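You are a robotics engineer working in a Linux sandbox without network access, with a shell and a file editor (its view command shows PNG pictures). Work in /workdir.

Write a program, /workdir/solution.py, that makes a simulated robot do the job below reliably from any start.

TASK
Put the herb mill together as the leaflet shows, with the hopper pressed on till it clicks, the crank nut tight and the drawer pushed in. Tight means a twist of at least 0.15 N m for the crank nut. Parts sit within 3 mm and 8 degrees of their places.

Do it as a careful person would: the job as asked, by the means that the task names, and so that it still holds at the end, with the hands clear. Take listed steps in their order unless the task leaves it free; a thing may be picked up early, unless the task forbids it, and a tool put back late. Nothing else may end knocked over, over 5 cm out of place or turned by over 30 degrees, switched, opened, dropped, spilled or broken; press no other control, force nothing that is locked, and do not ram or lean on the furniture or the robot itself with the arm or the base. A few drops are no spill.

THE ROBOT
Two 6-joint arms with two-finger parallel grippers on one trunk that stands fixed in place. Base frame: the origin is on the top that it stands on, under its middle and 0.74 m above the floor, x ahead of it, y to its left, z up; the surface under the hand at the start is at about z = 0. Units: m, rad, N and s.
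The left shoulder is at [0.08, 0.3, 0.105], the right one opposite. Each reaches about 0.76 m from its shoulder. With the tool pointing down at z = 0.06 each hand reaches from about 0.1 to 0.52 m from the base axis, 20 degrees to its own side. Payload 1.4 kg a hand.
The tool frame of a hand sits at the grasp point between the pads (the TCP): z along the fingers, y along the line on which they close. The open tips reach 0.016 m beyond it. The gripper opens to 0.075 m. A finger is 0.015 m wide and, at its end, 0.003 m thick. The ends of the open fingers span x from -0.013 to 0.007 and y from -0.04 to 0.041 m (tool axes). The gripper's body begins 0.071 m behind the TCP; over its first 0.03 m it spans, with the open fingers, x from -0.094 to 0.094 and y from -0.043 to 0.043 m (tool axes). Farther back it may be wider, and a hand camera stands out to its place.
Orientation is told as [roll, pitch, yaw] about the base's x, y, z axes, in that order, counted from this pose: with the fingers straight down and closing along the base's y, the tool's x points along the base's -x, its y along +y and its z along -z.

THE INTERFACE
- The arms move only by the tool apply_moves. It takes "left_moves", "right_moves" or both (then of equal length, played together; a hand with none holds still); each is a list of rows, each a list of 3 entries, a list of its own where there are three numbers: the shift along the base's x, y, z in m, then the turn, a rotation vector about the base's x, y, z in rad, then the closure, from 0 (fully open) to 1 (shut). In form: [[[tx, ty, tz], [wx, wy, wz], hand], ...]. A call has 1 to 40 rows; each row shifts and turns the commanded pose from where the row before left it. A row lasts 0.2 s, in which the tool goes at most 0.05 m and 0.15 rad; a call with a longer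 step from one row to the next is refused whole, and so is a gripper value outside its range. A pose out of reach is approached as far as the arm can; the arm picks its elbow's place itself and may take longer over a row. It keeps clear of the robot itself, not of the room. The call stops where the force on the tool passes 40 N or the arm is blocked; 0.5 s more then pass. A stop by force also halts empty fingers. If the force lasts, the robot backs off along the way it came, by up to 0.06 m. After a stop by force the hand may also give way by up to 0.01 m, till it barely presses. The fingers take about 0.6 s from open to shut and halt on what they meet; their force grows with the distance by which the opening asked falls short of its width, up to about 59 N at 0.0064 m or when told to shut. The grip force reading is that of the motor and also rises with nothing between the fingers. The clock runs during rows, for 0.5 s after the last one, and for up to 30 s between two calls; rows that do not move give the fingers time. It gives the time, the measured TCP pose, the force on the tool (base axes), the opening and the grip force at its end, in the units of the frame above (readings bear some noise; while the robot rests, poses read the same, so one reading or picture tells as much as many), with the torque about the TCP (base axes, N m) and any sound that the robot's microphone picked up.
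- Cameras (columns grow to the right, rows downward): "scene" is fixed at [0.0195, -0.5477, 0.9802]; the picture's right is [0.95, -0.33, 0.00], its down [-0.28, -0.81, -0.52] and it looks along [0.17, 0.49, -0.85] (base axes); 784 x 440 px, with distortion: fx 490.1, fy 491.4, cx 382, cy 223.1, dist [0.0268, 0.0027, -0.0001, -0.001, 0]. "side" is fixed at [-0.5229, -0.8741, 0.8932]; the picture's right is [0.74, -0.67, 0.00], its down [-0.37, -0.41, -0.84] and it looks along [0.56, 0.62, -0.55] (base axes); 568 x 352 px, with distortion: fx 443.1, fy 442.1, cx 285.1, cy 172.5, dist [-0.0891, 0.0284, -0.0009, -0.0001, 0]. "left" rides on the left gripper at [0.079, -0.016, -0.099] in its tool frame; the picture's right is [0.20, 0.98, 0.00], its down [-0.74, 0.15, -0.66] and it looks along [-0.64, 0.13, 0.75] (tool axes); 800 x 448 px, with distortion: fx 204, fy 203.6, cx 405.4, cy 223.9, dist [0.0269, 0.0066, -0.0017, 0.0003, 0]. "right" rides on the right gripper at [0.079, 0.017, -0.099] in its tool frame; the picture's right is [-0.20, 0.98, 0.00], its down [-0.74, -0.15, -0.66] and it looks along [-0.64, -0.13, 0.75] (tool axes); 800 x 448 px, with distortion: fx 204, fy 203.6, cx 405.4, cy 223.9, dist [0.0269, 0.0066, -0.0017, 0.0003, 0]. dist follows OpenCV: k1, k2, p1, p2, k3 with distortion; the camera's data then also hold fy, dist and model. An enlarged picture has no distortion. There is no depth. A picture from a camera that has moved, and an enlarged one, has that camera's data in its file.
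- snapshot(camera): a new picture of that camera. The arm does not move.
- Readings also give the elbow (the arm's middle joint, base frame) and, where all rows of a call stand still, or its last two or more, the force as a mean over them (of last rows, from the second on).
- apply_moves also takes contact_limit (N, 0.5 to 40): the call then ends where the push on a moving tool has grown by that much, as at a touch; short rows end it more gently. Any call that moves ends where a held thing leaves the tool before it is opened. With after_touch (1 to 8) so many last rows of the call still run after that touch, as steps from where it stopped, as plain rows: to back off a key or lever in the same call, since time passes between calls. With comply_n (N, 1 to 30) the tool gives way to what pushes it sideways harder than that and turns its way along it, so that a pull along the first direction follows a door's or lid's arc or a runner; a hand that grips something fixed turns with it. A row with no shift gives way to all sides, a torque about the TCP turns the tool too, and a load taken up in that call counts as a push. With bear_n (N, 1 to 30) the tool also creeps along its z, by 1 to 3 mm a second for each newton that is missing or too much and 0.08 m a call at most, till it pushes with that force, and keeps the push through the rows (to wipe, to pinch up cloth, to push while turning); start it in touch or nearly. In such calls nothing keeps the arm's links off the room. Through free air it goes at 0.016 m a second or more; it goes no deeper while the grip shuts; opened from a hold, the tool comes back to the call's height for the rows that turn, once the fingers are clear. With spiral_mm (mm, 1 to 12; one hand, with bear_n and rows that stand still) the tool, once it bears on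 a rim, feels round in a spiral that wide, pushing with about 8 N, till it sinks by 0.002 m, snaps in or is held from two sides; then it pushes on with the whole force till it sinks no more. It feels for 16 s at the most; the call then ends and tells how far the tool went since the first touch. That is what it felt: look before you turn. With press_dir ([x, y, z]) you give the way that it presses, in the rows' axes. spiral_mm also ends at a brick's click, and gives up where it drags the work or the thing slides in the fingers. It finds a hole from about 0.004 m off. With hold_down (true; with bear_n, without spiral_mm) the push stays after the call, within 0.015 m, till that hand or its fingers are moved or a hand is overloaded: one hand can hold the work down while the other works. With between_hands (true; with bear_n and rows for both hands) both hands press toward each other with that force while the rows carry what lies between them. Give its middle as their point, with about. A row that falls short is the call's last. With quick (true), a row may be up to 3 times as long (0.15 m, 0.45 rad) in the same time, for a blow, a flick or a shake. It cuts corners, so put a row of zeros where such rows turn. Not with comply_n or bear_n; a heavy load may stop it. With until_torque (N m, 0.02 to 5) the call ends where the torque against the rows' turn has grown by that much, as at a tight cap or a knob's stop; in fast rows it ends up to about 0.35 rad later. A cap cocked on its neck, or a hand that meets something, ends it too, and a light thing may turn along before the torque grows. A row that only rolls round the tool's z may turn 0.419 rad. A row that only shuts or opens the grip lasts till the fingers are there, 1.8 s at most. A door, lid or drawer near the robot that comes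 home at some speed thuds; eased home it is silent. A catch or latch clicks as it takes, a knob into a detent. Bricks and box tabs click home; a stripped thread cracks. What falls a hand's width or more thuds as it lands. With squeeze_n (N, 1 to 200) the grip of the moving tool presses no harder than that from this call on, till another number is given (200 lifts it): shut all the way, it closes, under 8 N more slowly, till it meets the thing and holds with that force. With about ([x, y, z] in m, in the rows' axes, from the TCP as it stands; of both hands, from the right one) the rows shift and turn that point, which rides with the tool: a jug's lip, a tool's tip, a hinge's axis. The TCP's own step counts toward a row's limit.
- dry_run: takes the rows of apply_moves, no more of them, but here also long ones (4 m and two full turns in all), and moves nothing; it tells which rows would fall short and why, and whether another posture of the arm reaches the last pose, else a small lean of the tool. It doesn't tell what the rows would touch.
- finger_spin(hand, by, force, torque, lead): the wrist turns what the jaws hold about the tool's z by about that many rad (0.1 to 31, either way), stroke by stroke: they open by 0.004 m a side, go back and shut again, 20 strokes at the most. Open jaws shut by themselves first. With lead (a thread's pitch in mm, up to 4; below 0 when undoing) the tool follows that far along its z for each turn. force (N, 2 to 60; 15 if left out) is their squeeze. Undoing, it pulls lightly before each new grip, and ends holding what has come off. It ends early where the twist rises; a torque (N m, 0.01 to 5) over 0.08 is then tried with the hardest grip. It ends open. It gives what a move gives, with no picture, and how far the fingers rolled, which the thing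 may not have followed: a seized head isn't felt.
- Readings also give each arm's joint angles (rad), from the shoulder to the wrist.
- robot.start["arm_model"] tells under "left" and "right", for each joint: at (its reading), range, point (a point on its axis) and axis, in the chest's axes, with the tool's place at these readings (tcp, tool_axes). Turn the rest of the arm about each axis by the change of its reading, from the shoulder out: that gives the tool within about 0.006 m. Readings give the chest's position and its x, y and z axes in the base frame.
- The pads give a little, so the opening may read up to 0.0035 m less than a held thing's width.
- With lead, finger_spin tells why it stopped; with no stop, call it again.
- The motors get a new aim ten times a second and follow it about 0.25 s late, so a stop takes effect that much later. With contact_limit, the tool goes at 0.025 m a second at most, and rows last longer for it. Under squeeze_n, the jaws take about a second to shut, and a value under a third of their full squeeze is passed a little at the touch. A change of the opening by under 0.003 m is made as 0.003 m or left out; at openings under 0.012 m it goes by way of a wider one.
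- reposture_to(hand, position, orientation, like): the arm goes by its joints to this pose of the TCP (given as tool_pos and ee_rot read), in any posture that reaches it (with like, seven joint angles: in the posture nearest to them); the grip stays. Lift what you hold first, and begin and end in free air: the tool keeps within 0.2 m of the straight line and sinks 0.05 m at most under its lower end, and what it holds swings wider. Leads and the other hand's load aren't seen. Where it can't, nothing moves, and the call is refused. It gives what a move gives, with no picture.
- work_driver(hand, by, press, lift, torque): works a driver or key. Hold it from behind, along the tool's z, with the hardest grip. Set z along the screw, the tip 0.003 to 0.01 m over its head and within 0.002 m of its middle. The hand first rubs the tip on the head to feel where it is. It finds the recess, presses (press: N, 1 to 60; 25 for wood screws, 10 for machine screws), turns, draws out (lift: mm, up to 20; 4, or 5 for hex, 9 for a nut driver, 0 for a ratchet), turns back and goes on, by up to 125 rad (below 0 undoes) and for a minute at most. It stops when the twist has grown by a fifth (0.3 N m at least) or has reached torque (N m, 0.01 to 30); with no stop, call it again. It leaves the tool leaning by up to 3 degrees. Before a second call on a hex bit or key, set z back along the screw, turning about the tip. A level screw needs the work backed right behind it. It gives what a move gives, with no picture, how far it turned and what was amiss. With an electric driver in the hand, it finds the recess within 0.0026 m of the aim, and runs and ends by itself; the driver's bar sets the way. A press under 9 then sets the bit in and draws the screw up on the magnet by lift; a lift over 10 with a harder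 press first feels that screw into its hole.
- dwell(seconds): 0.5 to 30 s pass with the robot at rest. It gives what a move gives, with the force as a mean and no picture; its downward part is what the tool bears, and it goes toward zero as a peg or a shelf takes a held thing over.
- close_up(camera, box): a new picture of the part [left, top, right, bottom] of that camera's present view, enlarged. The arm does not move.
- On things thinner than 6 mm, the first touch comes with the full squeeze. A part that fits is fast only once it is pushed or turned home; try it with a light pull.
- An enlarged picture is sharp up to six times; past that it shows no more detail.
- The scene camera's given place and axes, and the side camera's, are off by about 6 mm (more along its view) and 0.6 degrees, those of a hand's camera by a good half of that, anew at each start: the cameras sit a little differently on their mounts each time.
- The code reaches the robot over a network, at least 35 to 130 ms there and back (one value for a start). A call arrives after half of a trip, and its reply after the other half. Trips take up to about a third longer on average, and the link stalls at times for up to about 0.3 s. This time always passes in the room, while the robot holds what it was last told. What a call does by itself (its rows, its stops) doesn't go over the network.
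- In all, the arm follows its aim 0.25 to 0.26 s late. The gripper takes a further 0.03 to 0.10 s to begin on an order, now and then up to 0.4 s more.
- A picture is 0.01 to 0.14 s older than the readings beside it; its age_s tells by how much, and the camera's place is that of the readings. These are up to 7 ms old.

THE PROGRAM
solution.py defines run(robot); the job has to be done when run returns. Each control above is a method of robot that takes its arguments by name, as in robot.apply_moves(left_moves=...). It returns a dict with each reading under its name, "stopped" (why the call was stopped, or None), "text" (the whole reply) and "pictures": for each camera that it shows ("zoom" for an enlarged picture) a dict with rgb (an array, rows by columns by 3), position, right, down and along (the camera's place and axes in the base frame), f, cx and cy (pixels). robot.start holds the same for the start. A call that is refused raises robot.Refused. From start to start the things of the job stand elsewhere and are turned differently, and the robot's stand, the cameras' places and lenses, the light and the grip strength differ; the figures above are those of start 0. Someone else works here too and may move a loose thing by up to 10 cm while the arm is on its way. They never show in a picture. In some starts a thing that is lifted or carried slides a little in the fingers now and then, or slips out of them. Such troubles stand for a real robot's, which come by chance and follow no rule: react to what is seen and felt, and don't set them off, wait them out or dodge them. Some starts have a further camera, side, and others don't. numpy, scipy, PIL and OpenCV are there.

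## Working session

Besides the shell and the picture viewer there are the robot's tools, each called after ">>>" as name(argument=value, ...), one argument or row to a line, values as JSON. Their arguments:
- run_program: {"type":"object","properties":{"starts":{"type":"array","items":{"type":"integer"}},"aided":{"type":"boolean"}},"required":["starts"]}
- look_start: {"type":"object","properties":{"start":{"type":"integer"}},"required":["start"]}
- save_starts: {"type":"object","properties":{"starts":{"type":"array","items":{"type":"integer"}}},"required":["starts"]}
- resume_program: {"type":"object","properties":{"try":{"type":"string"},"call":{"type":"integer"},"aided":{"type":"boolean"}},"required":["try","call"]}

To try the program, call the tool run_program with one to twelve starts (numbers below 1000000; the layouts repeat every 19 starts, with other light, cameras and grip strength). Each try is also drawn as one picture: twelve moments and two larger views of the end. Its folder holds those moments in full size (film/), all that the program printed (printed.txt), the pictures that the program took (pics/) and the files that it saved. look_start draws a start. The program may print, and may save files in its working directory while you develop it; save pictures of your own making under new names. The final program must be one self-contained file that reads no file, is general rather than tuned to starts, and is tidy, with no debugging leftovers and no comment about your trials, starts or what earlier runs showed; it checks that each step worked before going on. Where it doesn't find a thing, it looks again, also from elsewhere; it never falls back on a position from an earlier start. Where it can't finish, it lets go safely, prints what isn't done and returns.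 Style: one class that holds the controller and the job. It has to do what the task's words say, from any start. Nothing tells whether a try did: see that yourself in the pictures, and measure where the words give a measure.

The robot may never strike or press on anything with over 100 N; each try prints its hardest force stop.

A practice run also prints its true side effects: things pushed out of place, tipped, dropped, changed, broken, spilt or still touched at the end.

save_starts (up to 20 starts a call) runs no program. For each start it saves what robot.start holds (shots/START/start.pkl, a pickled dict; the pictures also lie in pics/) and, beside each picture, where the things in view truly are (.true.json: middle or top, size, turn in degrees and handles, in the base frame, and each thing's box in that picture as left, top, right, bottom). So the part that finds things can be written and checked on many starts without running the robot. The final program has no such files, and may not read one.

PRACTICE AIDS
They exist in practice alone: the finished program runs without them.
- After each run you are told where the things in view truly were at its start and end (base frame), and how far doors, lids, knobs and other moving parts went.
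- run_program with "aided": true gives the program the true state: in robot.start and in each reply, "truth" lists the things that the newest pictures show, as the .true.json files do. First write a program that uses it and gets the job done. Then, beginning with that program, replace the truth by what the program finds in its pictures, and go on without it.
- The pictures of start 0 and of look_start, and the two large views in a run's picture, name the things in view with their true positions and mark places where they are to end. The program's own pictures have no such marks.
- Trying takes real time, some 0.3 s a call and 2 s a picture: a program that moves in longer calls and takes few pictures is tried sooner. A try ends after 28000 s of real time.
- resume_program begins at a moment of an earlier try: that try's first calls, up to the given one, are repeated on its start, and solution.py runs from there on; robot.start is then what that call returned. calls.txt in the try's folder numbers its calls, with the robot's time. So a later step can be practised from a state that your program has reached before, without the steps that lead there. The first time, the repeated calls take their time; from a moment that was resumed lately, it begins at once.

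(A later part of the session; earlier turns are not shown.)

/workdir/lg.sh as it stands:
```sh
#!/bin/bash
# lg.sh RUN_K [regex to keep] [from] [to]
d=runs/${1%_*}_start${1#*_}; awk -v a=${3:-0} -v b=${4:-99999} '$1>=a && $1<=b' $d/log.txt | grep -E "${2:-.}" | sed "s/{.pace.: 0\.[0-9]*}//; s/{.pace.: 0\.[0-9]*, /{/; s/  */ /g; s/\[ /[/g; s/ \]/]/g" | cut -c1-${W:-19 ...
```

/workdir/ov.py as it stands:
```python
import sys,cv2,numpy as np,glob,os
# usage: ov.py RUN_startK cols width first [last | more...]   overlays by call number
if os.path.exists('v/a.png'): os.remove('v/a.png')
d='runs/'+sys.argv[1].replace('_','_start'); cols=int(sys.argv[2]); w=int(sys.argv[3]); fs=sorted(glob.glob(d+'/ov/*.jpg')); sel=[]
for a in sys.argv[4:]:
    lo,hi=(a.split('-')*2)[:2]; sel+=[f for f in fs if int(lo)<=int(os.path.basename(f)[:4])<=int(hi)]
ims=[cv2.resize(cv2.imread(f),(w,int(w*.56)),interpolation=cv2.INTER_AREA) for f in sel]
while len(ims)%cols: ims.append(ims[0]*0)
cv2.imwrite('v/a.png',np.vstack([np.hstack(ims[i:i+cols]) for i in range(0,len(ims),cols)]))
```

>>> run_program(
  starts=[1,2,3,16,18,8],
  aided=true,
)

```text
start 1: the program ran to its end; ended at 177 s after 71 calls; force stops 0; side effects: none; picture: runs/041_start1/film.png
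truly, at the start (base frame, m): mill base middle [0.361, -0.128, 0.035], turned -107.0 degrees; ring burr middle [0.187, -0.072, 0.012], turned -111.0 degrees; burr spindle middle [0.379, 0.343, 0.056], turned 61.0 degrees; bearing bush middle [0.631, -0.447, 0.01], turned -152.0 degrees; hopper lid middle [0.423, -0.573, 0.016], turned 68.0 degrees; mill crank middle [0.162, -0.45, 0.025], turned -38.0 degrees; mill drawer middle [0.225, 0.197, 0.027], turned -87.0 degrees; mill hopper middle [0.421, 0.204, 0.038], turned 13.0 degrees; crank nut middle [0.436, -0.288, 0.015], turned -97.0 degrees; parts board middle [0.335, 0.175, 0.009], turned -91.0 degrees; parts board middle [0.325, -0.405, 0.004], turned -91.0 degrees; leaflet middle [0.592, -0.12, 0.133], turned -91.0 degrees
truly, at the end (base frame, m): mill base middle [0.361, -0.128, 0.035], turned -107.0 degrees; ring burr middle [0.187, -0.072, 0.012], turned -111.0 degrees; burr spindle middle [0.379, 0.343, 0.056], turned 61.0 degrees; bearing bush middle [0.631, -0.447, 0.01], turned -152.0 degrees; hopper lid middle [0.423, -0.573, 0.016], turned 68.0 degrees; mill crank middle [0.162, -0.45, 0.025], turned -38.0 degrees; mill drawer middle [0.225, 0.197, 0.027], turned -87.0 degrees; mill hopper middle [0.421, 0.204, 0.038], turned 13.0 degrees; crank nut middle [0.436, -0.288, 0.015], turned -97.0 degrees; parts board middle [0.325, -0.405, 0.004], turned -91.0 degrees; parts board middle [0.335, 0.175, 0.009], turned -91.0 degrees; leaflet middle [0.592, -0.12, 0.133], turned -91.0 degrees
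the right arm finds no clear way

start 2: the program ran to its end; ended at 234 s after 113 calls; force stops 0; side effects: none; picture: runs/041_start2/film.png
truly, at the start (base frame, m): mill base middle [0.346, 0.087, 0.035], turned 36.0 degrees; ring burr middle [0.457, 0.361, 0.02], turned -65.0 degrees; burr spindle middle [0.359, 0.298, 0.064], turned 156.0 degrees; bearing bush middle [0.401, -0.38, 0.012], turned 175.0 degrees; hopper lid middle [0.397, -0.098, 0.019], turned -113.0 degrees; mill crank middle [0.225, -0.311, 0.025], turned -104.0 degrees; mill drawer middle [0.178, 0.382, 0.026], turned -1.0 degrees; mill hopper middle [0.441, 0.484, 0.038], turned 123.0 degrees; crank nut middle [0.473, -0.237, 0.015], turned 134.0 degrees; parts board middle [0.35, 0.372, 0.009], turned -91.0 degrees; parts board middle [0.344, -0.208, 0.004], turned -91.0 degrees; leaflet middle [0.608, 0.079, 0.133], turned -91.0 degrees; washing tub middle [0.296, -0.685, 0.03], turned -90.0 degrees; tea towel middle [0.279, -0.704, 0.028], its own corners [[0.287, -0.605, 0.009], [0.387, -0.648, 0.005], [0.343, -0.704, 0.035], [0.163, -0.696, 0.005]], 17% lying open
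truly, at the end (base frame, m): mill base middle [0.346, 0.087, 0.035], turned 36.0 degrees; ring burr middle [0.457, 0.361, 0.02], turned -65.0 degrees; burr spindle middle [0.359, 0.298, 0.064], turned 156.0 degrees; bearing bush middle [0.401, -0.38, 0.012], turned 175.0 degrees; hopper lid middle [0.397, -0.098, 0.019], turned -113.0 degrees; mill crank middle [0.225, -0.311, 0.025], turned -104.0 degrees; mill drawer middle [0.166, 0.001, 0.019], turned 29.0 degrees; mill hopper middle [0.441, 0.484, 0.038], turned 123.0 degrees; crank nut middle [0.473, -0.237, 0.015], turned 134.0 degrees; parts board middle [0.344, -0.208, 0.004], turned -91.0 degrees; parts board middle [0.35, 0.372, 0.009], turned -91.0 degrees; leaflet middle [0.608, 0.079, 0.133], turned -91.0 degrees
the base isn't where it was

start 3: the program ran to its end; ended at 233 s after 134 calls; force stops 0; side effects: none; picture: runs/041_start3/film.png
truly, at the start (base frame, m): mill base middle [0.388, 0.204, 0.035], turned 2.0 degrees; ring burr middle [0.184, 0.342, 0.02], turned -145.0 degrees; burr spindle middle [0.36, 0.403, 0.064], turned -171.0 degrees; bearing bush middle [0.356, 0.054, 0.018], turned 158.0 degrees; hopper lid middle [0.187, 0.057, 0.016], turned -12.0 degrees; mill crank middle [0.387, -0.077, 0.025], turned -8.0 degrees; mill drawer middle [0.482, 0.488, 0.027], turned 101.0 degrees; mill hopper middle [0.451, 0.609, 0.038], turned 73.0 degrees; crank nut middle [0.494, -0.122, 0.015], turned -37.0 degrees; parts board middle [0.314, 0.494, 0.009], turned -87.0 degrees; parts board middle [0.345, -0.086, 0.004], turned -87.0 degrees; washing tub middle [0.296, -0.585, 0.03], turned -90.0 degrees; tea towel middle [0.279, -0.604, 0.028], its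 own corners [[0.287, -0.505, 0.009], [0.387, -0.548, 0.005], [0.343, -0.604, 0.035], [0.163, -0.596, 0.005]], 17% lying open
truly, at the end (base frame, m): mill base middle [0.388, 0.204, 0.035], turned 2.0 degrees; ring burr middle [0.184, 0.342, 0.02], turned -145.0 degrees; burr spindle middle [0.36, 0.403, 0.064], turned -171.0 degrees; bearing bush middle [0.365, 0.034, 0.02], turned -107.0 degrees; hopper lid middle [0.187, 0.057, 0.016], turned -12.0 degrees; mill crank middle [0.387, -0.077, 0.025], turned -8.0 degrees; mill drawer middle [0.389, 0.196, 0.031], turned 2.0 degrees; mill hopper middle [0.451, 0.609, 0.038], turned 73.0 degrees; crank nut middle [0.494, -0.122, 0.015], turned -37.0 degrees; parts board middle [0.314, 0.494, 0.009], turned -87.0 degrees; parts board middle [0.345, -0.086, 0.004], turned -87.0 degrees; washing tub middle [0.296, -0.585, 0.03], turned -90.0 degrees; tea towel middle [0.279, -0.604, 0.028], its own corners [[0.287, -0.505, 0.009], [0.387, -0.548, 0.005], [0.343, -0.604, 0.035], [0.163, -0.596, 0.005]], 17% lying open; leaflet middle [0.591, 0.218, 0.133], turned -87.0 degrees

start 16: the program ran to its end; ended at 235 s after 140 calls; force stops 0; side effects: none; picture: runs/041_start16/film.png
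truly, at the start (base frame, m): mill base middle [0.382, 0.106, 0.035], turned 74.0 degrees; ring burr middle [0.231, 0.238, 0.02], turned 67.0 degrees; burr spindle middle [0.455, 0.34, 0.064], turned -174.0 degrees; bearing bush middle [0.444, -0.216, 0.018], turned -111.0 degrees; hopper lid middle [0.216, -0.296, 0.019], turned 109.0 degrees; mill crank middle [0.396, -0.341, 0.025], turned 144.0 degrees; mill drawer middle [0.184, 0.401, 0.027], turned -86.0 degrees; mill hopper middle [0.41, 0.488, 0.038], turned -31.0 degrees; crank nut middle [0.469, -0.261, 0.015], turned -63.0 degrees; parts board middle [0.347, -0.21, 0.004], turned -89.0 degrees; parts board middle [0.341, 0.37, 0.009], turned -89.0 degrees; washing tub middle [0.296, -0.685, 0.03], turned -90.0 degrees; leaflet middle [0.605, 0.083, 0.133], turned -89.0 degrees; tea towel middle [0.279, -0.704, 0.028], its own corners [[0.287, -0.605, 0.009], [0.387, -0.648, 0.005], [0.343, -0.704, 0.035], [0.163, -0.696, 0.005]], 17% lying open
truly, at the end (base frame, m): mill base middle [0.382, 0.106, 0.035], turned 74.0 degrees; ring burr middle [0.231, 0.238, 0.02], turned 67.0 degrees; burr spindle middle [0.455, 0.34, 0.064], turned -174.0 degrees; bearing bush middle [0.444, -0.216, 0.018], turned -111.0 degrees; hopper lid middle [0.216, -0.296, 0.019], turned 109.0 degrees; mill crank middle [0.396, -0.341, 0.025], turned 144.0 degrees; mill drawer middle [0.144, 0.08, 0.019], turned -150.0 degrees; mill hopper middle [0.41, 0.488, 0.038], turned -31.0 degrees; crank nut middle [0.469, -0.261, 0.015], turned -63.0 degrees; parts board middle [0.341, 0.37, 0.009], turned -89.0 degrees; parts board middle [0.347, -0.21, 0.004], turned -89.0 degrees
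the drawer won't go in

start 18: the program ran to its end; ended at 282 s after 171 calls; force stops 0; side effects: none; picture: runs/041_start18/film.png
truly, at the start (base frame, m): mill base middle [0.371, 0.096, 0.035], turned 103.0 degrees; ring burr middle [0.308, 0.259, 0.02], turned 102.0 degrees; burr spindle middle [0.313, -0.03, 0.056], turned -159.0 degrees; bearing bush middle [0.202, -0.289, 0.018], turned -115.0 degrees; hopper lid middle [0.19, -0.08, 0.016], turned 12.0 degrees; mill crank middle [0.413, -0.372, 0.025], turned 84.0 degrees; mill drawer middle [0.21, 0.392, 0.027], turned -39.0 degrees; mill hopper middle [0.439, 0.485, 0.038], turned -22.0 degrees; crank nut middle [0.251, -0.264, 0.015], turned -79.0 degrees; parts board middle [0.33, 0.363, 0.009], turned -89.0 degrees; parts board middle [0.344, -0.217, 0.004], turned -89.0 degrees; leaflet middle [0.598, 0.079, 0.133], turned -89.0 degrees; washing tub middle [0.296, -0.685, 0.03], turned -90.0 degrees; tea towel middle [0.279, -0.704, 0.028], its own corners [[0.287, -0.605, 0.009], [0.387, -0.648, 0.005], [0.343, -0.704, 0.035], [0.163, -0.696, 0.005]], 17% lying open
truly, at the end (base frame, m): mill base middle [0.365, 0.1, 0.035], turned 118.0 degrees; ring burr middle [0.308, 0.259, 0.02], turned 102.0 degrees; burr spindle middle [0.313, -0.03, 0.056], turned -159.0 degrees; bearing bush middle [0.202, -0.289, 0.018], turned -115.0 degrees; hopper lid middle [0.19, -0.08, 0.016], turned 12.0 degrees; mill crank middle [0.413, -0.372, 0.025], turned 84.0 degrees; mill drawer middle [0.21, 0.392, 0.027], turned -39.0 degrees; mill hopper middle [0.439, 0.485, 0.038], turned -22.0 degrees; crank nut middle [0.251, -0.264, 0.015], turned -79.0 degrees; parts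 board middle [0.33, 0.363, 0.009], turned -89.0 degrees; parts board middle [0.344, -0.217, 0.004], turned -89.0 degrees; leaflet middle [0.598, 0.079, 0.133], turned -89.0 degrees; washing tub middle [0.296, -0.685, 0.03], turned -90.0 degrees
the base doesn't turn

start 8: the program ran to its end; ended at 238 s after 126 calls; force stops 0; side effects: none; picture: runs/041_start8/film.png
truly, at the start (base frame, m): mill base middle [0.319, 0.085, 0.035], turned 127.0 degrees; ring burr middle [0.2, 0.302, 0.02], turned 7.0 degrees; burr spindle middle [0.469, -0.035, 0.056], turned 99.0 degrees; bearing bush middle [0.209, -0.306, 0.018], turned -117.0 degrees; hopper lid middle [0.248, -0.134, 0.019], turned -179.0 degrees; mill crank middle [0.256, -0.365, 0.025], turned 24.0 degrees; mill drawer middle [0.202, 0.458, 0.027], turned -44.0 degrees; mill hopper middle [0.418, 0.411, 0.038], turned 178.0 degrees; crank nut middle [0.364, -0.304, 0.015], turned 162.0 degrees; parts board middle [0.346, 0.358, 0.009], turned -90.0 degrees; parts board middle [0.346, -0.222, 0.004], turned -90.0 degrees; leaflet middle [0.607, 0.068, 0.133], turned -90.0 degrees; washing tub middle [0.296, -0.685, 0.03], turned -90.0 degrees; tea towel middle [0.279, -0.704, 0.028], its own corners [[0.287, -0.605, 0.009], [0.387, -0.648, 0.005], [0.343, -0.704, 0.035], [0.163, -0.696, 0.005]], 17% lying open
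truly, at the end (base frame, m): mill base middle [0.319, 0.085, 0.035], turned 127.0 degrees; ring burr middle [0.2, 0.302, 0.02], turned 7.0 degrees; burr spindle middle [0.469, -0.035, 0.056], turned 99.0 degrees; bearing bush middle [0.209, -0.306, 0.018], turned -117.0 degrees; hopper lid middle [0.248, -0.134, 0.019], turned -179.0 degrees; mill crank middle [0.256, -0.365, 0.025], turned 24.0 degrees; mill drawer middle [0.326, 0.09, 0.031], turned 127.0 degrees; mill hopper middle [0.418, 0.411, 0.038], turned 178.0 degrees; crank nut middle [0.364, -0.304, 0.015], turned 162.0 degrees; parts board middle [0.346, 0.358, 0.009], turned -90.0 degrees; parts board middle [0.346, -0.222, 0.004], turned -90.0 degrees
```

```bash
cd /workdir; for k in 1 2 3 8 16 18; do echo "== $k"; W=170 ./lg.sh 041_$k 'PLAN|STEP|SETB|END|REPLY|HELD|FREE'; done
```

```text
== 1
 11 11.6 STEP set_up_base
 66 163.4 END set_up_base
 66 163.4 STEP fit drawer
 66 163.4 PLAN drawer skew 0 err [-5.9 2.2 -1.4] tilt 0/0 yaw -87/-87.0 ('right', 'tilt 22', None) 0s
 68 166.9 SETBACK fit drawer Setback('the right arm finds no clear way') ['fit', 'pick', 'reach_to', 'travel']
 68 166.9 FREE left None gap 75.0
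 69 168.9 FREE right None gap 26.2
 71 177.2 END cpu 28.283840153 rss 356
== 2
 11 11.2 STEP set_up_base
 66 147.7 END set_up_base
 66 147.7 STEP fit drawer
 66 147.7 PLAN drawer skew 0 err [-9. 2.6 -1.4] tilt 10/10 yaw -1/-1.0 ('left', 'tilt 10', (array([159.6, 3.8, -0.]), 'z1.0')) 0s
 78 161.8 HELD drawer True gap 3.4 [-10.5 1.1 -1.] tilt 9/9 yaw -1/-1.0
 81 173.9 HELD drawer True gap 3.4 [-6.2 2.5 -0.3] tilt 0/0 yaw -60/-60.0
 86 180.7 PLAN drawer skew 0 err [-7.4 5.4 -3.6] tilt 4/0 yaw -59/-59.0 ('left', 'tilt 14', None) 0s
 100 199.3 HELD drawer True gap 3.1 [-9.2 3.6 -0.8] tilt 1/2 yaw -58/-59.0
 104 215.7 HELD drawer True gap 3.1 [-7.1 2.6 1.4] tilt 0/0 yaw 36/36.0
 104 215.7 SETBACK fit drawer Setback("the base isn't where it was") ['fit', 'insert', 'bring']
 104 215.7 FREE left drawer gap 3.1
 106 220.9 HELD drawer True gap 3.1 [-7.3 1.4 0.1] tilt 0/0 yaw 30/30.0
 112 230.5 FREE right None gap 75.0
 113 233.9 END cpu 32.728936568 rss 358
== 3
 11 12.3 STEP set_up_base
 68 147.8 END set_up_base
 68 147.8 STEP fit drawer
 68 147.8 PLAN drawer skew 0 err [6.8 -4.7 -1.5] tilt 11/11 yaw 101/101.0 ('left', 'tilt 12', None) 0s
 79 159.1 HELD drawer True gap 3.2 [6.7 -3.9 -0.4] tilt 11/12 yaw 101/102.0
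 84 177.9 HELD drawer True gap 3.2 [3.2 -4. -0.6] tilt 1/0 yaw 2/2.0
 100 184.5 HELD drawer True gap 4.0 [2.8 -5.2 0.1] tilt 7/8 yaw 1/1.0
 113 199.4 END fit drawer h 47.6 [3.8 3.2 -0.2] tilt 3/0 yaw 0/2.0 [0.389, 0.142, 0.031]
 113 199.4 STEP push_drawer
 132 227.8 END push_drawer
 132 227.8 FREE left None gap 0.0
 133 230.3 FREE right None gap 75.0
 134 233.1 END cpu 37.461746174 rss 359
== 8
 11 11.2 STEP set_up_base
 72 163.8 END set_up_base
 72 163.8 STEP fit drawer
 72 163.8 PLAN drawer skew 0 err [-0. 3.8 -0.9] tilt 0/0 yaw -43/-44.0 ('left', 'tilt 8', None) 0s
 83 179.0 HELD drawer True gap 7.3 [-1. 2.4 -0.9] tilt 1/1 yaw -43/-43.0
 87 197.2 HELD drawer True gap 7.3 [1.5 0.4 -0.3] tilt 0/0 yaw 128/128.0
 109 210.0 END fit drawer h 52.0 [2.3 0.9 -1.1] tilt 1/0 yaw 128/128.0 [0.366, 0.121, 0.031]
 109 210.0 STEP push_drawer
 122 225.1 END push_drawer
 122 225.1 FREE left None gap 0.0
 123 227.7 FREE right None gap 75.0
 126 238.0 END cpu 37.658654152 rss 359
== 16
 11 11.8 STEP set_up_base
 65 147.8 END set_up_base
 65 147.8 STEP fit drawer
 65 147.8 PLAN drawer skew 0 err [9.2 0.1 -2.] tilt 0/0 yaw -87/-86.0 ('left', 'tilt 15', None) 0s
 78 163.4 HELD drawer True gap 3.2 [9.7 -0.8 -1.6] tilt 4/3 yaw -87/-87.0
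 81 171.2 HELD drawer True gap 3.2 [10.8 -2.5 0.7] tilt 0/0 yaw -106/-105.0
 126 208.2 SETBACK fit drawer Setback("the drawer won't go in") ['fit', 'insert', 'pass_gate']
 126 208.2 FREE left drawer gap 3.2
 129 214.0 HELD drawer True gap 3.2 [8.9 -3.2 -0.3] tilt 1/2 yaw -150/-149.0
 137 226.7 FREE right None gap 75.0
 140 235.1 END cpu 35.465162086 rss 358
== 18
 11 11.6 STEP set_up_base
 169 277.7 SETBACK set_up_base Setback("the base doesn't turn") ['set_up_base']
 169 277.7 FREE left None gap 74.8
 170 279.9 FREE right None gap 75.0
 171 282.4 END cpu 33.697737355 rss 385
```

```bash
cd /workdir; W=200 ./lg.sh 041_18 . 66 125 | grep -v IDENT | head -60; W=200 ./lg.sh 041_16 'WATCH|drive' 79 126 | head -50
```

```text
 67 157.2 drive right by [-69.9 -347.1 110.8] to [256.2 -300.2 256.5] err [-0.9 -2.6 -0.6 -7.1 -1.8 -10.1] dq [-5.8 -5.6 5.8 -2. 8.3 -0.8] F [1.3 0.7 0.5] 
 69 160.9 drive left by [91.6 -187.6 -54.5] to [343.7 99.7 117.6] err [-0.8 1.7 -0.1 4.6 1.6 -3.6] dq [1. -2.8 4.5 2.4 -2.2 4.9] F [-3.7 3.3 -2.4] 
 70 160.9 match left base score 0.44 sur 1 n 381 d [-0.7 -0.9 1.2 0.1 0.9 -2.] sd [2.5 2.5 1.9 6.5 7.3 7.7] px/mm 2.2
 71 162.5 drive left by [2.1 -4.4 -22.7] to [345.7 96.9 93.8] err [1.8 -0.6 1.8 -2.9 -6.4 6.5] dq [1.2 0.1 -7.6 0.5 -2.2 -5.1] F [0.6 0.5 2.4] 
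 72 162.5 match left base score 0.42 sur 2 n 358 d [-1.1 0.6 0.7 2.6 4.2 -3.8] sd [1.5 1.3 1.3 4.6 5.1 5.1] px/mm 2.4
 73 163.9 drive left by [-1.5 -0.1 -14.7] to [346.9 95.5 80.7] err [0.6 0.7 1.5 -2.1 -3.4 -1.5] dq [2.3 -4. -0.8 1. 0.2 3.7] F [-0.3 1. 1.7] 
 74 163.9 match left base score 0.41 sur 2 n 353 d [-0.5 -0.2 0.4 0.6 6. -0.1] sd [0.9 0.9 0.9 3.7 3.9 4.1] px/mm 2.4
 75 165.1 drive left by [-1.1 -0.5 -4.] to [347.2 95. 78.] err [0.7 -0.8 0.4 -2.8 -3.8 -2.6] dq [-0.7 -0.7 -1. -3. 0.2 1.8] F [0.4 1.1 3.2] 
 77 169.9 drive left by [-1.3 0. -0.3] to [346.9 94.5 78.] err [-2.6 2.5 0.8 6.5 7.6 -133.8] dq [-6.8 -2.6 0.9 6.6 14.2 126.3] F [5.1 -4. 2.] {'free': False}
 78 171.2 drive left by [0. -0. 0.] to [344.3 96.9 78.7] err [-0.2 -0. 0. 0.6 -0.1 1.] dq [-0.5 -0.2 0.3 0.3 -0.7 -1.5] F [2.9 -6.1 0.5] {'free': False}
 80 174.7 drive left by [-4.8 1.1 39.7] to [342.4 103. 118.6] err [0.3 1.6 -2. 10.1 0.5 9.9] dq [0.8 3.3 4. -0.7 -9. -8.1] F [1.3 0.6 -2.6] {'free': False}
 81 174.7 match left base score 0.44 sur 13 n 364 d [2.2 -1.8 1.5 -6.7 0.2 -343.1] sd [8.6 8.6 1.9 6.3 7.4 100.3] px/mm 2.2
 82 176.9 drive left by [8.4 72.9 12.3] to [350.7 178.5 127.7] err [1. 1.1 0.5 5.5 -4.9 8.4] dq [0.5 0.5 -1.9 0.3 -9. -5.7] F [4.3 -3.1 1.7] 
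 83 176.9 match left base score 0.42 sur 0 n 354 d [-0.1 0.3 0.2 2.5 0.8 -1.1] sd [2.4 2. 1.8 5.3 7. 8.1] px/mm 3.4
 85 181.1 drive left by [-12.1 -78.4 -10.5] to [339.9 101.3 117.6] err [0.5 1.5 0.6 2.2 0.7 1.8] dq [3.6 -0.2 -1.7 3.9 -1.2 2.] F [-3.8 3.2 -1.9] 
 86 181.1 match left base score 0.43 sur 1 n 382 d [-0.4 -1.5 0.2 -0.3 2.1 0.5] sd [2.2 2.1 1.7 5.9 6.7 7.4] px/mm 2.2
 87 182.8 drive left by [1.7 -4.6 -24.2] to [342.2 98.7 93.8] err [-0.3 -0.5 1. -2.3 -4.8 -1.7] dq [-2.1 -5.2 2.7 -2.7 -1. -0.3] F [0.8 -0.1 2.3] 
 88 182.8 match left base score 0.41 sur 1 n 358 d [-0.4 -0. 0.4 1.3 2.8 -1.2] sd [1.4 1.2 1.2 4.4 4.9 4.9] px/mm 2.4
 89 184.2 drive left by [1. -0.3 -13.8] to [343.6 97.4 80.7] err [0.2 -1.6 0.9 -6.7 0.7 -2.6] dq [-0.6 0.9 -5. 0.7 6.1 1.1] F [-0.1 0.6 2.3] 
 90 184.2 match left base score 0.41 sur 2 n 354 d [-0.8 -0.1 0.2 -0. 7. 0.2] sd [0.9 0.8 0.8 3.5 3.7 4.1] px/mm 2.4
 91 185.4 drive left by [-0.3 1.9 -3.6] to [344. 97. 77.9] err [0.7 0.7 0.1 -1.1 -4.1 1.5] dq [2. -3.4 4.2 -4.7 -1.5 0.7] F [-1. 0.1 1.7] 
 93 190.2 drive left by [-0.4 -1. 0.8] to [343.7 96.4 77.9] err [-3.3 1.3 -0. 9.8 10. -124.7] dq [-10.6 2.2 -2.3 7.8 10.6 113.9] F [4.6 -5.3 1.1] {'free': False}
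 94 191.4 drive left by [-0. -0. -0.] to [340.4 97.7 77.9] err [-0.1 0.2 -0.1 0.4 -0.9 -1.7] dq [-0.1 -1. 1.7 -1.3 -0.6 1.7] F [0.9 -6.2 -1.4] {'free': False}
 96 194.6 drive left by [-4.8 0.6 39.7] to [338.8 103.6 117.8] err [0.2 2.1 -1.3 8.1 -0.1 6.1] dq [2.1 0.3 5.1 -0.6 -7.2 -3.2] F [0.8 1.8 -2.8] {'free': False}
 97 194.6 match left base score 0.42 sur 10 n 362 d [1.5 -1.6 0.5 -1.9 0.4 -301.1] sd [8.6 8.6 1.8 6.1 7.1 100.3] px/mm 2.2
 98 196.3 drive left by [11. 72.5 12.2] to [349.9 178.6 127.8] err [0.1 2.4 3.5 -0.6 -2.9 9.4] dq [6.7 -5.2 -8. 10.9 -1.6 -2.5] F [4.1 -1.9 2.2] 
 99 196.3 match left base score 0.39 sur 1 n 359 d [-0.2 -0.3 0. -0.7 0.9 -6.2] sd [2.3 2. 1.8 5.2 6.8 8.] px/mm 3.4
 101 200.1 drive left by [-15.2 -80.1 -14.] to [336.3 101. 117.6] err [-1.1 0.8 -0.7 -0. -2.2 1.5] dq [-0.5 -7.4 12.3 -6.7 -1.5 -1.9] F [-4.5 4.7 -2.6] 
 102 200.1 match left base score 0.44 sur 1 n 381 d [-0.3 -1. 0.1 -1.2 4.3 -0.2] sd [2.1 2. 1.7 5.7 6.4 7.2] px/mm 2.2
 103 201.7 drive left by [3.3 -3. -23.] to [339.1 99. 93.8] err [1.1 -0.4 -0.1 2.1 -2.5 -0.2] dq [-0.7 3.5 -4.5 0.2 -3.2 -0.1] F [-0.1 -0.3 1.8] 
 104 201.7 match left base score 0.42 sur 2 n 359 d [-1.2 -0.3 0.5 -0.8 5.7 -0.6] sd [1.2 1.1 1.1 4.1 4.5 4.7] px/mm 2.4
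 105 203.1 drive left by [-0. -0.4 -12.9] to [340.5 97.9 80.7] err [0.2 -0.1 -0.3 0.3 -1.1 0.9] dq [-0.3 0.1 1. -1.9 -1. -1.] F [1.5 -0.7 1.4] 
 106 203.1 match left base score 0.42 sur 1 n 355 d [0. 0.2 0.4 -0.7 3.4 0.9] sd [0.9 0.9 0.9 3.5 3.8 4.] px/mm 2.4
 107 204.2 drive left by [-0.1 0.7 -2.2] to [341. 97.7 77.9] err [0.6 -1.2 1.8 -3.4 -2.6 -0.5] dq [-1.1 -0.1 -7.4 3.3 1.1 -0.8] F [-0.7 -0.3 1.] 
 108 205.2 drive left by [-0.6 1.2 -1.8] to [341. 97.7 77.9] err [0.1 -1.6 0.6 -3.3 -2.7 -0.5] dq [-2.7 -0.3 -2.4 -1.5 0.8 -2.5] F [-0.5 -0.1 1.5] 
 109 206.3 drive left by [-0.1 1.6 -0.6] to [341. 97.7 77.9] err [0.4 -0.6 0.2 -2.3 -4.4 -1.9] dq [-1.1 -2. 1.5 -4.5 -0.6 0.8] F [-1.2 -0.4 2.7] 
 111 210.2 drive left by [-0.7 0. -0.2] to [340.8 97.4 77.9] err [-0.7 0.5 0.8 2.9 5.4 -35.2] dq [-1.7 2.5 -6.4 8.6 4.7 33.2] F [4.4 -3.4 0.5] {'free': False}
 112 211.2 drive left by [-0. -0. 0.] to [340.1 97.9 78.8] err [-0.2 -0. 0. -1.1 0.5 2.9] dq [0.4 -0.8 1. -0.4 0.8 -2.6] F [4.2 -5.3 -0.4] {'free': False}
 114 214.6 drive left by [-4.8 1. 39.7] to [335.6 101.5 118.2] err [0.6 -0.1 -1.9 3.3 6.3 1.9] dq [1.2 9. -4.1 2.2 0.8 -0.7] F [1. 1. -2.3] {'free': False}
 115 214.6 match left base score 0.42 sur 7 n 364 d [1.9 -1.1 0.6 -1.3 0.3 -248.5] sd [8.6 8.5 1.6 5.8 6.7 100.3] px/mm 2.2
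 116 216.9 drive left by [13.2 76.7 11.9] to [349.2 178.7 128.] err [0.3 1. -0.4 4.4 0.5 2.4] dq [1.1 1.8 -0.3 0.8 -3.9 -0.1] F [3.3 -1.3 1.6] 
 117 216.9 match left base score 0.42 sur 1 n 357 d [-0. 0.5 -0.2 -0.4 1.9 -4.3] sd [2.3 1.9 1.8 5.1 6.7 7.9] px/mm 3.3
 119 220.7 drive left by [-13.7 -78.5 -10.2] to [336. 101.2 117.6] err [-0.6 -0.2 1.2 0.9 -3.8 3.6] dq [-2.5 -3.7 0.1 1.1 -3.7 -5.7] F [-4.5 4.2 -2.6] 
 120 220.7 match left base score 0.42 sur 1 n 381 d [-0.4 -1.1 -0. -0.7 2.7 0.2] sd [2.1 2. 1.6 5.6 6.4 7.1] px/mm 2.2
 121 222.3 drive left by [2.9 -2.2 -25.] to [338.6 99.2 93.8] err [0.2 -1. 0.5 -5.4 -2.4 -6.1] dq [-0.9 -2. 0.5 -3.8 3.6 4.7] F [-0.3 -0.2 1.4] 
 122 222.3 match left base score 0.42 sur 1 n 360 d [-0.4 0.4 0.3 -0.4 3.9 1.] sd [1.3 1.2 1.1 4.2 4.6 4.8] px/mm 2.4
 123 223.7 drive left by [1. 0.6 -13.2] to [340.2 98.3 80.7] err [0.5 0. 0.8 -6.2 -3.6 1.] dq [2.3 -5. 3.1 -4.6 3. 0.8] F [-0.1 -0.3 2.] 
 124 223.7 match left base score 0.39 sur 1 n 354 d [-0.9 -0.3 -0. 0.8 3. -2.8] sd [1. 1. 0.9 3.5 3.7 4.4] px/mm 2.4
 125 224.8 drive left by [-1. 0. -3.6] to [340.4 98. 77.9] err [0.9 0.5 0.8 -2.7 -3.2 4.5] dq [3.1 -2.7 0.1 -1.6 0.1 -1.5] F [-0.6 0.9 2.3] 
 79 166.1 drive right by [-69.8 188.7 -45.9] to [348.9 -63.7 140.] err [-1.1 0.3 0.7 7. 1.3 4.1] dq [-1. -5.8 3.7 -1.7 -7.8 0.1] F [2.6 2.1 1.9] 
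 80 171.2 drive left by [83.5 -252.7 -12.5] to [257.2 179.6 56.7] err [-2.3 -0.8 0.2 -0.3 4.6 6.6] dq [-6.4 -2.9 0.6 7. -1.3 -13.3] F [1.3 0.6 2.3] 
 84 171.2 WATCH drawer h 99.3 -> 103.3 aside 10.1 off [-3.7 1.6 9.9 -0.5 5.9 8.9] sd [0.3 0.4 0.3 3.2 3.5 3.7] gap 3.2 
 85 173.4 drive left by [12.4 -4.1 -9.9] to [266.4 175.6 46.3] err [-1.7 -2.1 -0.2 -2.3 2.5 -6.4] dq [-8.6 -0.2 1. 0.4 2.5 -3.1] F [-3.1 1.2 -2.5] {'free': True}
 87 173.4 WATCH drawer h 90.3 -> 90.1 aside 3.0 off [-0.6 -2.7 0.4 -4.4 -3.6 -7.8] sd [0.3 0.3 0.2 2.8 3.4 3.2] gap 3.2 
 88 175.1 drive left by [0.4 2.5 -0.2] to [266.3 175.5 46.3] err [0.4 -1.5 0.3 -2. -5.2 -7.7] dq [-4.8 -1.3 0.4 -4.8 -0. 3.] F [-2.6 0.7 -2.1] {'free': np.True_}
 90 175.1 WATCH drawer h 90.3 -> 89.9 aside 2.2 off [-0.2 -2. 0.4 -2.2 -4.7 -7.7] sd [0.2 0.3 0.2 2.5 3.2 2.7] gap 3.2 
 91 176.5 drive left by [0. 1.9 -0.2] to [266.4 175.6 46.4] err [0.3 -0.9 0.3 -2.2 -2.8 -4.1] dq [-2. -1.1 0. -2.5 1.1 1.8] F [-3.5 1. -3.2] {'free': np.True_}
 93 176.5 WATCH drawer h 90.3 -> 89.6 aside 1.1 off [0.4 -1.1 0.4 -2.1 -4.1 -3.5] sd [0.2 0.2 0.2 2.3 3.1 2.5] gap 3.2 
 94 177.9 drive left by [-0.4 1. -0.2] to [266.5 175.7 46.3] err [0.1 -0.8 0.5 -2.6 -3. -3.7] dq [-2.2 -2.5 0.4 -1.8 1.2 1.3] F [-2.4 -1. -2.2] {'free': np.True_}
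 96 177.9 WATCH drawer h 90.3 -> 89.8 aside 1.0 off [0.3 -0.9 0.5 -1.6 -3.2 -2.8] sd [0.2 0.2 0.2 2.2 3. 2.4] gap 3.2 
 97 179.6 drive left by [8.4 -1.8 -0.4] to [275.1 173.1 46.3] err [-5.6 2.1 2. 4.4 21.4 -0.] dq [0.8 -6.7 -5.2 32.6 6.9 -1.2] F [-8. 2.5 2.5] {'free': False}
 99 179.6 WATCH drawer h 81.3 -> 87.7 aside 1.9 off [-6. 2.4 1.4 3.4 18.2 1.5] sd [0.2 0.3 0.2 2.7 3.2 2.8] gap 3.2 
 100 186.0 drive left by [6.4 -2.5 -1.7] to [276.1 172.8 46.3] err [-5.6 3. 1.1 5.9 17.6 -0.6] dq [1.9 -9.8 1.7 26.3 4.3 1.4] F [0.6 2.6 4.8] {'free': False}
 102 186.0 WATCH drawer h 80.3 -> 87.0 aside 0.9 off [-6.2 2.6 0.4 -0.8 -1.6 1.7] sd [0.2 0.3 0.2 2.7 3.2 2.9] gap 3.2 
 103 187.5 drive left by [-3.3 0.3 -0.3] to [266.8 175.6 46.5] err [2. -1.5 0.4 -3.5 -0.4 0.1] dq [0.7 7.3 -7.8 -1.7 2.8 -0.2] F [3.5 -0.2 1.5] {'free': np.False_}
 105 187.5 WATCH drawer h 90.3 -> 87.9 aside 1.1 off [2. -1.6 0.4 -3.4 -2.1 0.7] sd [0.2 0.2 0.2 2.6 3.1 2.7] gap 3.2 
 106 188.9 drive left by [-1.9 1.5 -0.2] to [266.9 175.6 46.5] err [-0.7 -0.9 0.2 -4.9 -3.4 1.6] dq [-2.7 -5.8 4.5 -3.8 1.1 -4.9] F [4.2 -1.6 0.8] {'free': np.False_}
 108 188.9 WATCH drawer h 90.3 -> 90.5 aside 1.1 off [-0.5 -0.9 0.2 -4.5 -5.5 1.9] sd [0.2 0.2 0.2 2.6 3.1 2.7] gap 3.2 
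 109 190.4 drive left by [0.7 0.7 0.1] to [267. 175.6 46.5] err [0.2 0.6 0. -1.1 -2.2 3.8] dq [2.5 -2.8 2.5 -2. -0.6 -1.2] F [-3.4 0.6 -0.6] {'free': True}
 111 190.4 WATCH drawer h 90.3 -> 89.3 aside 0.9 off [1.1 0.4 0.3 -2.3 -5.3 3.4] sd [0.2 0.2 0.2 2.3 2.9 2.5] gap 3.2 
 112 191.9 drive left by [7.8 -3.1 -0.2] to [275.6 173. 46.5] err [-5.7 2.1 1.4 6.6 18. 1.6] dq [-1.8 -7.9 -1. 28. 2.3 -4.1] F [-5.6 1.3 2.2] {'free': False}
 114 191.9 WATCH drawer h 81.3 -> 87.5 aside 1.3 off [-5.8 2.2 1. 2.5 10.6 1.8] sd [0.2 0.3 0.2 2.7 3.1 2.8] gap 3.2 
 115 198.3 drive left by [6.4 -2.3 -1.2] to [276.5 172.7 46.5] err [-6.8 2.3 0.7 8.1 22.1 -3.3] dq [-2.7 -7.1 1.2 29.1 4.2 -0.4] F [-4.7 2.8 1.4] {'free': False}
 117 198.3 WATCH drawer h 80.3 -> 87.2 aside 0.6 off [-6.5 2.5 0.2 -1.3 -4.3 -0.3] sd [0.2 0.3 0.2 2.7 3.1 2.8] gap 3.2 
 118 200.0 drive left by [-3. 0.4 -0.1] to [267.1 175.5 46.7] err [2.3 -0.6 0.4 2.2 -8.5 9.1] dq [-1.7 3. -3.8 -4.8 -8.6 -8.9] F [4.5 -0.8 1.7] {'free': np.False_}
 120 200.0 WATCH drawer h 90.3 -> 87.8 aside 0.6 off [2.5 -0.5 0.2 0.6 -11. 7.6] sd [0.2 0.2 0.2 2.6 3. 2.7] gap 3.2 
 121 201.7 drive left by [6.8 -2. -0.2] to [276.1 172.9 46.7] err [-5.7 1.7 0.7 9.5 25.1 1.5] dq [-2.4 1.2 -5.7 31.3 3.3 -4.7] F [-6.7 3.3 3.2] {'free': False}
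 123 201.7 WATCH drawer h 81.3 -> 87.2 aside 0.6 off [-5.7 1.5 0.5 1. 2.5 2.3] sd [0.2 0.3 0.2 2.7 3.1 2.8] gap 3.2 
 124 208.2 drive left by [6.6 -1.8 -0.5] to [277.1 172.5 46.9] err [-7. 3.1 -0.7 9.6 26.3 -2.1] dq [0. -2.5 4.6 25.5 5.1 1.2] F [-3.9 3.5 1.8] {'free': False}
 126 208.2 WATCH drawer h 80.3 -> 87.4 aside 2.0 off [-6.4 3.3 -0.7 -4.9 -22.1 -3.1] sd [0.2 0.3 0.2 2.7 3.1 2.8] gap 3.2 
```

```bash
cd /workdir; for k in 1 2 3 8 16 18; do W=200 ./lg.sh 041_$k "IDENT ..base"; done; W=200 ./lg.sh 041_16 'match.*base' 60 90; python3 ov.py 041_16 2 500 29-32 82-84; sed -n '75,82p' runs/041_start18/calls.txt | cut -c1-200; ls runs/041_start18
```

```text
 34 72.4 IDENT ['base'] [357. -124.3 0.] -> base [-5.1 4.3 -0.2] tilt 0/0 yaw -107/-107.0 base+1:371/0.46 base+1:255/0.41
 34 67.5 IDENT ['base'] [342. 90.3 -0.] -> base [-6.8 0.2 -0.2] tilt 0/0 yaw 36/36.0 base+1:360/0.50 base+1:244/0.40
 34 59.8 IDENT ['base'] [392. 203.2 -0.] -> base [2.6 -3.9 -0.2] tilt 0/0 yaw 1/2.0 base+1:387/0.50 base+1:361/0.48
 34 65.1 IDENT ['base'] [318.8 83.9 0.] -> base [1.1 0.5 -0.3] tilt 0/0 yaw 128/127.0 base+1:294/0.43 base+1:255/0.40
 34 68.7 IDENT ['base'] [362.8 110.7 -0.] -> base [-15.8 5.8 -0.2] tilt 0/0 yaw -106/74.0 base+1:286/0.42 base+1:246/0.39
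 34 69.2 IDENT ['base'] [358.3 98.2 -0.] -> base [-13.1 1.4 -0.2] tilt 0/0 yaw 104/103.0 base+1:302/0.43 base+1:172/0.33
 82 171.2 match right base score 0.45 sur 1 n 302 d [-0.8 -1.1 0.6 -1.5 2.7 -0.2] sd [3.8 3.3 3.7 7.9 7.9 9.6] px/mm 2.3
 83 171.2 match left base score 0.52 sur 1 n 80 d [0.3 -1.9 1.2 0.6 -2.9 -1.] sd [2.4 2.5 2.7 6.2 7.6 7.2] px/mm 2.5
 84 171.2 match right base score 0.48 sur 0 n 275 d [-0.1 -0.3 0.1 -2.6 -0.4 -0.8] sd [0.6 0.8 0.5 3.3 3.7 3.9] px/mm 3.2
 86 173.4 match left base score 0.45 sur 2 n 103 d [-1.8 0.3 -1.4 1.8 5.4 0.3] sd [1.3 1.3 1.5 4. 4.9 5.] px/mm 2.7
 87 173.4 match right base score 0.45 sur 1 n 255 d [-0.1 -0.6 0.3 -2.7 2.1 -1.2] sd [0.5 0.6 0.5 2.5 2.6 2.7] px/mm 3.0
 89 175.1 match left base score 0.46 sur 2 n 100 d [-0.3 0.8 0.3 -0.2 -0.6 0.4] sd [0.7 0.6 0.6 2.7 3.4 3.2] px/mm 2.8
 90 175.1 match right base score 0.46 sur 1 n 251 d [-0.3 -0.8 0.3 -3.1 1.5 -0.9] sd [0.4 0.6 0.5 2.2 2.3 2.4] px/mm 3.0
75 165.1 s apply_moves
76 166.3 s apply_moves
77 169.9 s apply_moves
78 171.2 s apply_moves
79 172.4 s apply_moves
80 174.7 s apply_moves
81 174.7 s close_up
82 176.9 s apply_moves
calls.txt
ck_set_up_base_11.pkl
film
film.png
log.txt
moves.pkl
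ov
pics
printed.txt
solution.py
```

View /workdir/v/a.png

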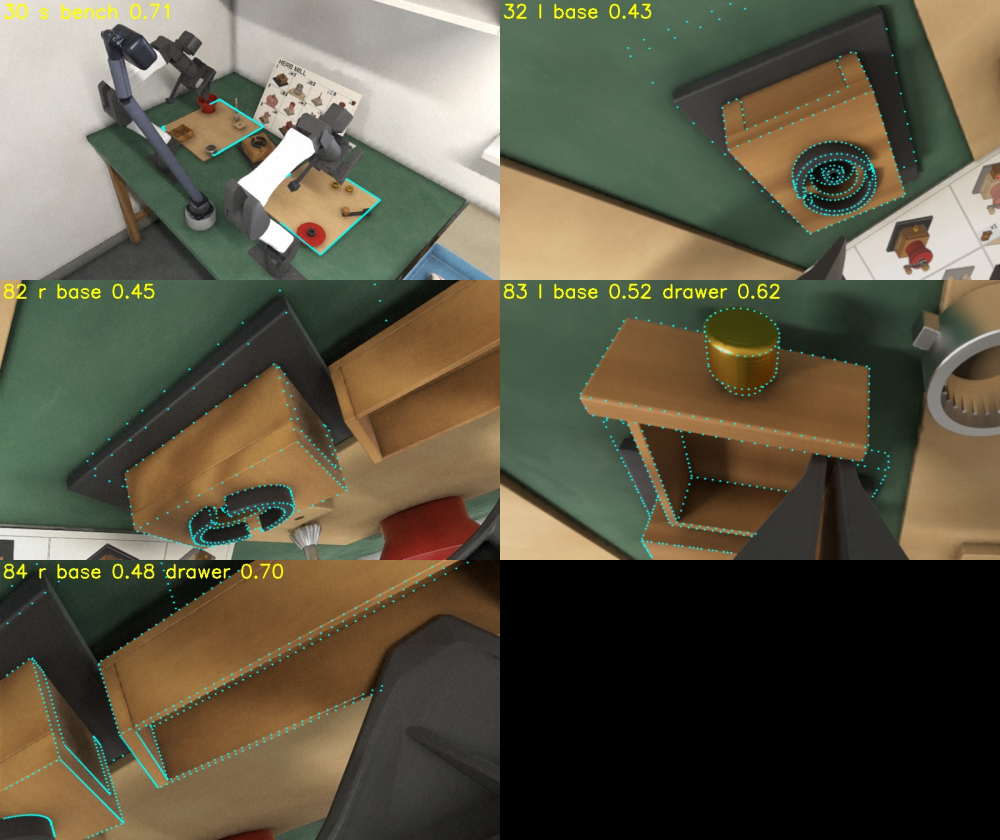

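```bash
cd /workdir; ls exp; grep -l -i "collar" exp/* runs/*/solution.py | head; for d in runs/00[5-9]_* runs/01[0-2]_*; do echo $d $(wc -l < $d/printed.txt); done; python3 ov.py 041_18 2 500 72-74 81-83
```

```text
drawer.py
e1.py
e2.py
e3.py
e4.py
full.py
r3.py
r5.py
seat.py
runs/006_start10/solution.py
runs/006_start14/solution.py
runs/006_start16/solution.py
runs/006_start5/solution.py
runs/009_start0/solution.py
runs/009_start3/solution.py
runs/011_start10/solution.py
runs/011_start14/solution.py
runs/011_start19/solution.py
runs/011_start25/solution.py
runs/005_start0 11
runs/005_start10 12
runs/005_start8 11
runs/006_start10 20
runs/006_start14 9
runs/006_start16 13
runs/006_start5 12
runs/007_start0 20
runs/007_start16 17
runs/007_start8 20
runs/008_start0 0
runs/008_start16 37
runs/008_start8 0
runs/009_start0 1
runs/009_start3 1
runs/011_start10 1
runs/011_start14 1
runs/011_start19 1
runs/011_start25 1
runs/011_start27 1
runs/011_start32 1
runs/012_start0 9
runs/012_start10 9
runs/012_start2 9
runs/012_start5 9
```

View /workdir/v/a.png

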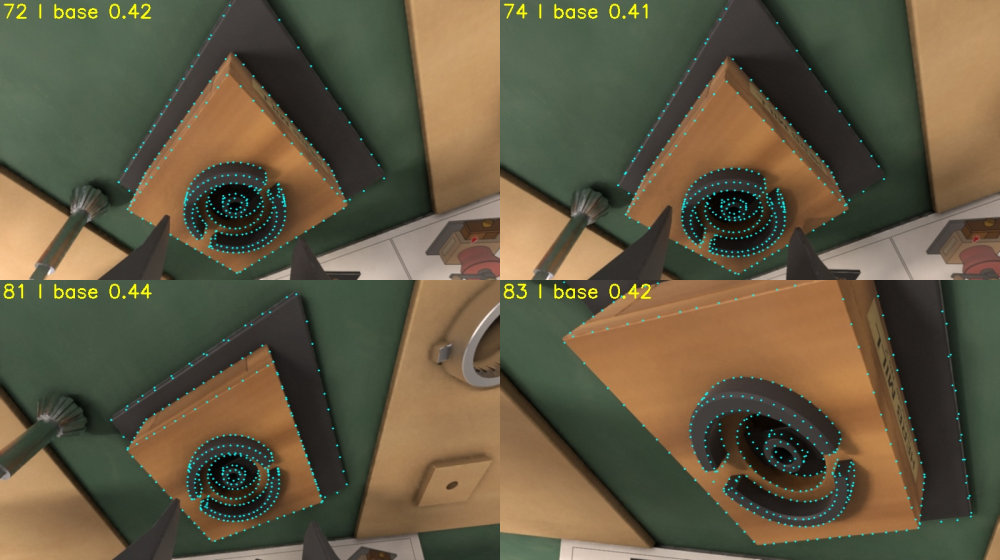

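```bash
cd /workdir; tail -32 runs/008_start16/solution.py | cut -c1-220; cut -c1-200 runs/008_start16/printed.txt | tail -30
```

```text
        h='right' if k==0 else 'left'
        a=ik(h,tool_pose(h,[.35,-.1 if k==0 else .2,.17],.35)); cmd(h,a)
        for sg in (1,-1,1):
            cmd(h,c[h]+sg*.05)
            for i in range(2): cmd(h,c[h].copy())
            for s in (2,2,1,1,1): cmd(h,c[h]+sg*s*.001)
            for i in range(22): cmd(h,c[h]-sg*.003)
        rs=np.random.RandomState(k)
        for i in range(60):
            p=np.array([rs.uniform(.25,.4),rs.uniform(.0,.4)*(1 if h=='left' else -1),rs.uniform(.14,.2)]); a=ik(h,tool_pose(h,p,rs.uniform(.35,.6),rs.uniform(-.8,.8)))
            if abs(a[3])<1.45:
                cmd(h,a); cmd(h,a+rs.choice([-1,1],6)*.06); 
    else:
        import shapes0 as S, vis
        from off import shift_search,fitdims
        tr={t['name']:t for t in json.load(open(f'/workdir/shots/{k}/pics/000_scene.true.json'))['things']}
        t=tr['mill base']; B=T_(Rz(np.radians(t['yaw'])),t['centre'][:2]+[0])@T_(p=[0,.013,0]); h='left'
        p=b.pose(h)[:3,3]; cmd(h,ik(h,tool_pose(h,[p[0],p[1],.18],.4)))
        az=np.radians(t['yaw']-90)
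        for z in (.13,.095):
            cmd(h,ik(h,tool_pose(h,B[:3,3]+[0,0,z],.15,.0,az)))
            v=vis.view(b.snap(h)); B=shift_search(v,S.base(S.BASE),B,30,1); B=fitdims(S.base,S.BASE,[],[v],[B],reaches=(6,4,3,2,1.5))[1][0]; print(B)
        G=tool_pose(h,B[:3,3]+B[:3,2]*.076,.1,.0,az); a=ik(h,G); m=cmd(h,a); m=cmd(h,c[h]+.7*(a-m)); print(b.pose(h)-G); b.snap(h)
        b.grip[h]=1; cmd(h,c[h].copy(),still=4); print(b.r[h+'_finger_gap'],b.r[h+'_finger_force'],b.r[h+'_ft_force']); b.snap(h)
        G=fk(h,c[h]); P0=b.pose(h)
        for i in range(8):
            G=T_(p=[0,0,.005])@G; cmd(h,ik(h,G),still=2); print('up',(b.pose(h)-P0)[:3,3],logr(b.pose(h)[:3,:3]@P0[:3,:3].T),b.r[h+'_ft_force'],b.r[h+'_moment'])
        b.snap(h); G=T_(p=[0,0,-.022])@G
        for i in range(12):
            G=T_(Rz(-.1)@G[:3,:3],G[:3,3]+[-.008,0,0]); cmd(h,ik(h,G),still=2); print('turn',(b.pose(h)-P0)[:3,3],logr(b.pose(h)[:3,:3]@P0[:3,:3].T),b.r[h+'_ft_force'],b.r[h+'_moment'],b.r[h+'_finger_gap'])
        b.snap(h); cmd(h,ik(h,b.pose(h))); b.grip[h]=0; cmd(h,c[h].copy(),still=4); cmd(h,ik(h,tool_pose(h,b.pose(h)[:3,3]+[0,0,.08],.4)))
    pickle.dump(log,open('log.pkl','wb'))
{}
[[ 0.2568 -0.9656  0.0412  0.3713]
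 [ 0.9662  0.2555 -0.0359  0.1196]
 [ 0.0242  0.049   0.9985 -0.0051]
 [ 0.      0.      0.      1.    ]]
[[-0.0019 -0.0035 -0.0094 -0.0061]
 [-0.0028  0.001   0.0071  0.0017]
 [ 0.011   0.004  -0.001   0.0038]
 [ 0.      0.      0.      0.    ]]
0.0606 53.5 [-6.9, 2.6, 0.0]
up [0.     0.0001 0.0001] [0. 0. 0.] [-6.3, 1.9, -0.9] [0.18, -0.21, 0.02]
up [0.0002 0.     0.0004] [ 0.0034  0.0084 -0.0009] [-8.0, 3.1, -4.7] [0.09, -0.17, 0.02]
up [0.0002 0.0001 0.0007] [ 0.0073  0.0146 -0.0008] [-7.2, 3.1, -7.0] [0.07, -0.13, 0.06]
up [0.0003 0.0001 0.001 ] [ 0.0089  0.0203 -0.0008] [-8.7, 2.6, -8.5] [0.05, -0.11, 0.01]
up [0.0005 0.0001 0.0013] [ 0.0136  0.0294 -0.0006] [-8.4, 2.5, -11.2] [0.02, -0.05, 0.01]
up [0.0004 0.0002 0.0015] [ 0.0172  0.0346 -0.0005] [-9.4, 2.9, -13.4] [0.09, -0.05, 0.0]
up [0.     0.0006 0.0018] [ 0.0225  0.0424 -0.0003] [-8.5, 2.6, -15.7] [0.05, -0.02, 0.05]
up [0.     0.0006 0.0021] [ 0.0275  0.0525 -0.0003] [-8.8, 3.4, -18.3] [0.07, -0.01, 0.03]
turn [-0.0012 -0.0014  0.001 ] [ 0.0146  0.0322 -0.0106] [5.5, -5.3, -0.2] [0.4, 0.04, 0.78] 0.0606
turn [-0.0024 -0.0003  0.0009] [ 0.0049  0.0152 -0.068 ] [5.7, -2.8, -0.9] [-0.06, 0.26, 1.12] 0.0606
turn [-0.0032  0.0002  0.0005] [-0.0054 -0.0087 -0.1702] [5.4, -1.1, -3.5] [0.06, 0.02, 0.94] 0.0607
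turn [-0.0035 -0.0014 -0.0001] [-0.0137 -0.0378 -0.2866] [8.1, -1.0, -3.4] [-0.3, 0.37, 0.78] 0.0608
turn [-0.0031 -0.0056 -0.001 ] [-0.0221 -0.068  -0.4083] [11.4, -2.7, -3.7] [-0.38, 0.43, 0.65] 0.061
turn [-0.0023 -0.0123 -0.0007] [-0.0349 -0.1029 -0.5212] [13.7, -3.4, -3.4] [-0.32, 0.7, 0.5] 0.0612
turn [-0.0067 -0.0178  0.    ] [-0.0434 -0.1266 -0.6307] [13.6, -5.6, -3.1] [-0.21, 0.71, 0.5] 0.0612
turn [-0.0165 -0.0209  0.0005] [-0.0499 -0.1328 -0.7336] [11.5, -5.9, -3.8] [-0.14, 0.68, 0.45] 0.0612
turn [-0.0251 -0.0238  0.0015] [-0.0494 -0.1361 -0.835 ] [12.8, -6.0, -3.9] [-0.13, 0.62, 0.5] 0.0612
turn [-0.0326 -0.0266  0.0022] [-0.052  -0.1406 -0.9435] [13.5, -6.7, -3.3] [-0.08, 0.59, 0.47] 0.0612
turn [-0.0418 -0.0283  0.0026] [-0.0538 -0.1435 -1.0442] [12.0, -8.3, -3.9] [-0.09, 0.59, 0.5] 0.0612
turn [-0.0509 -0.0269  0.0032] [-0.0475 -0.1451 -1.1426] [12.5, -6.2, -4.8] [-0.22, 0.53, 0.41] 0.0601
```

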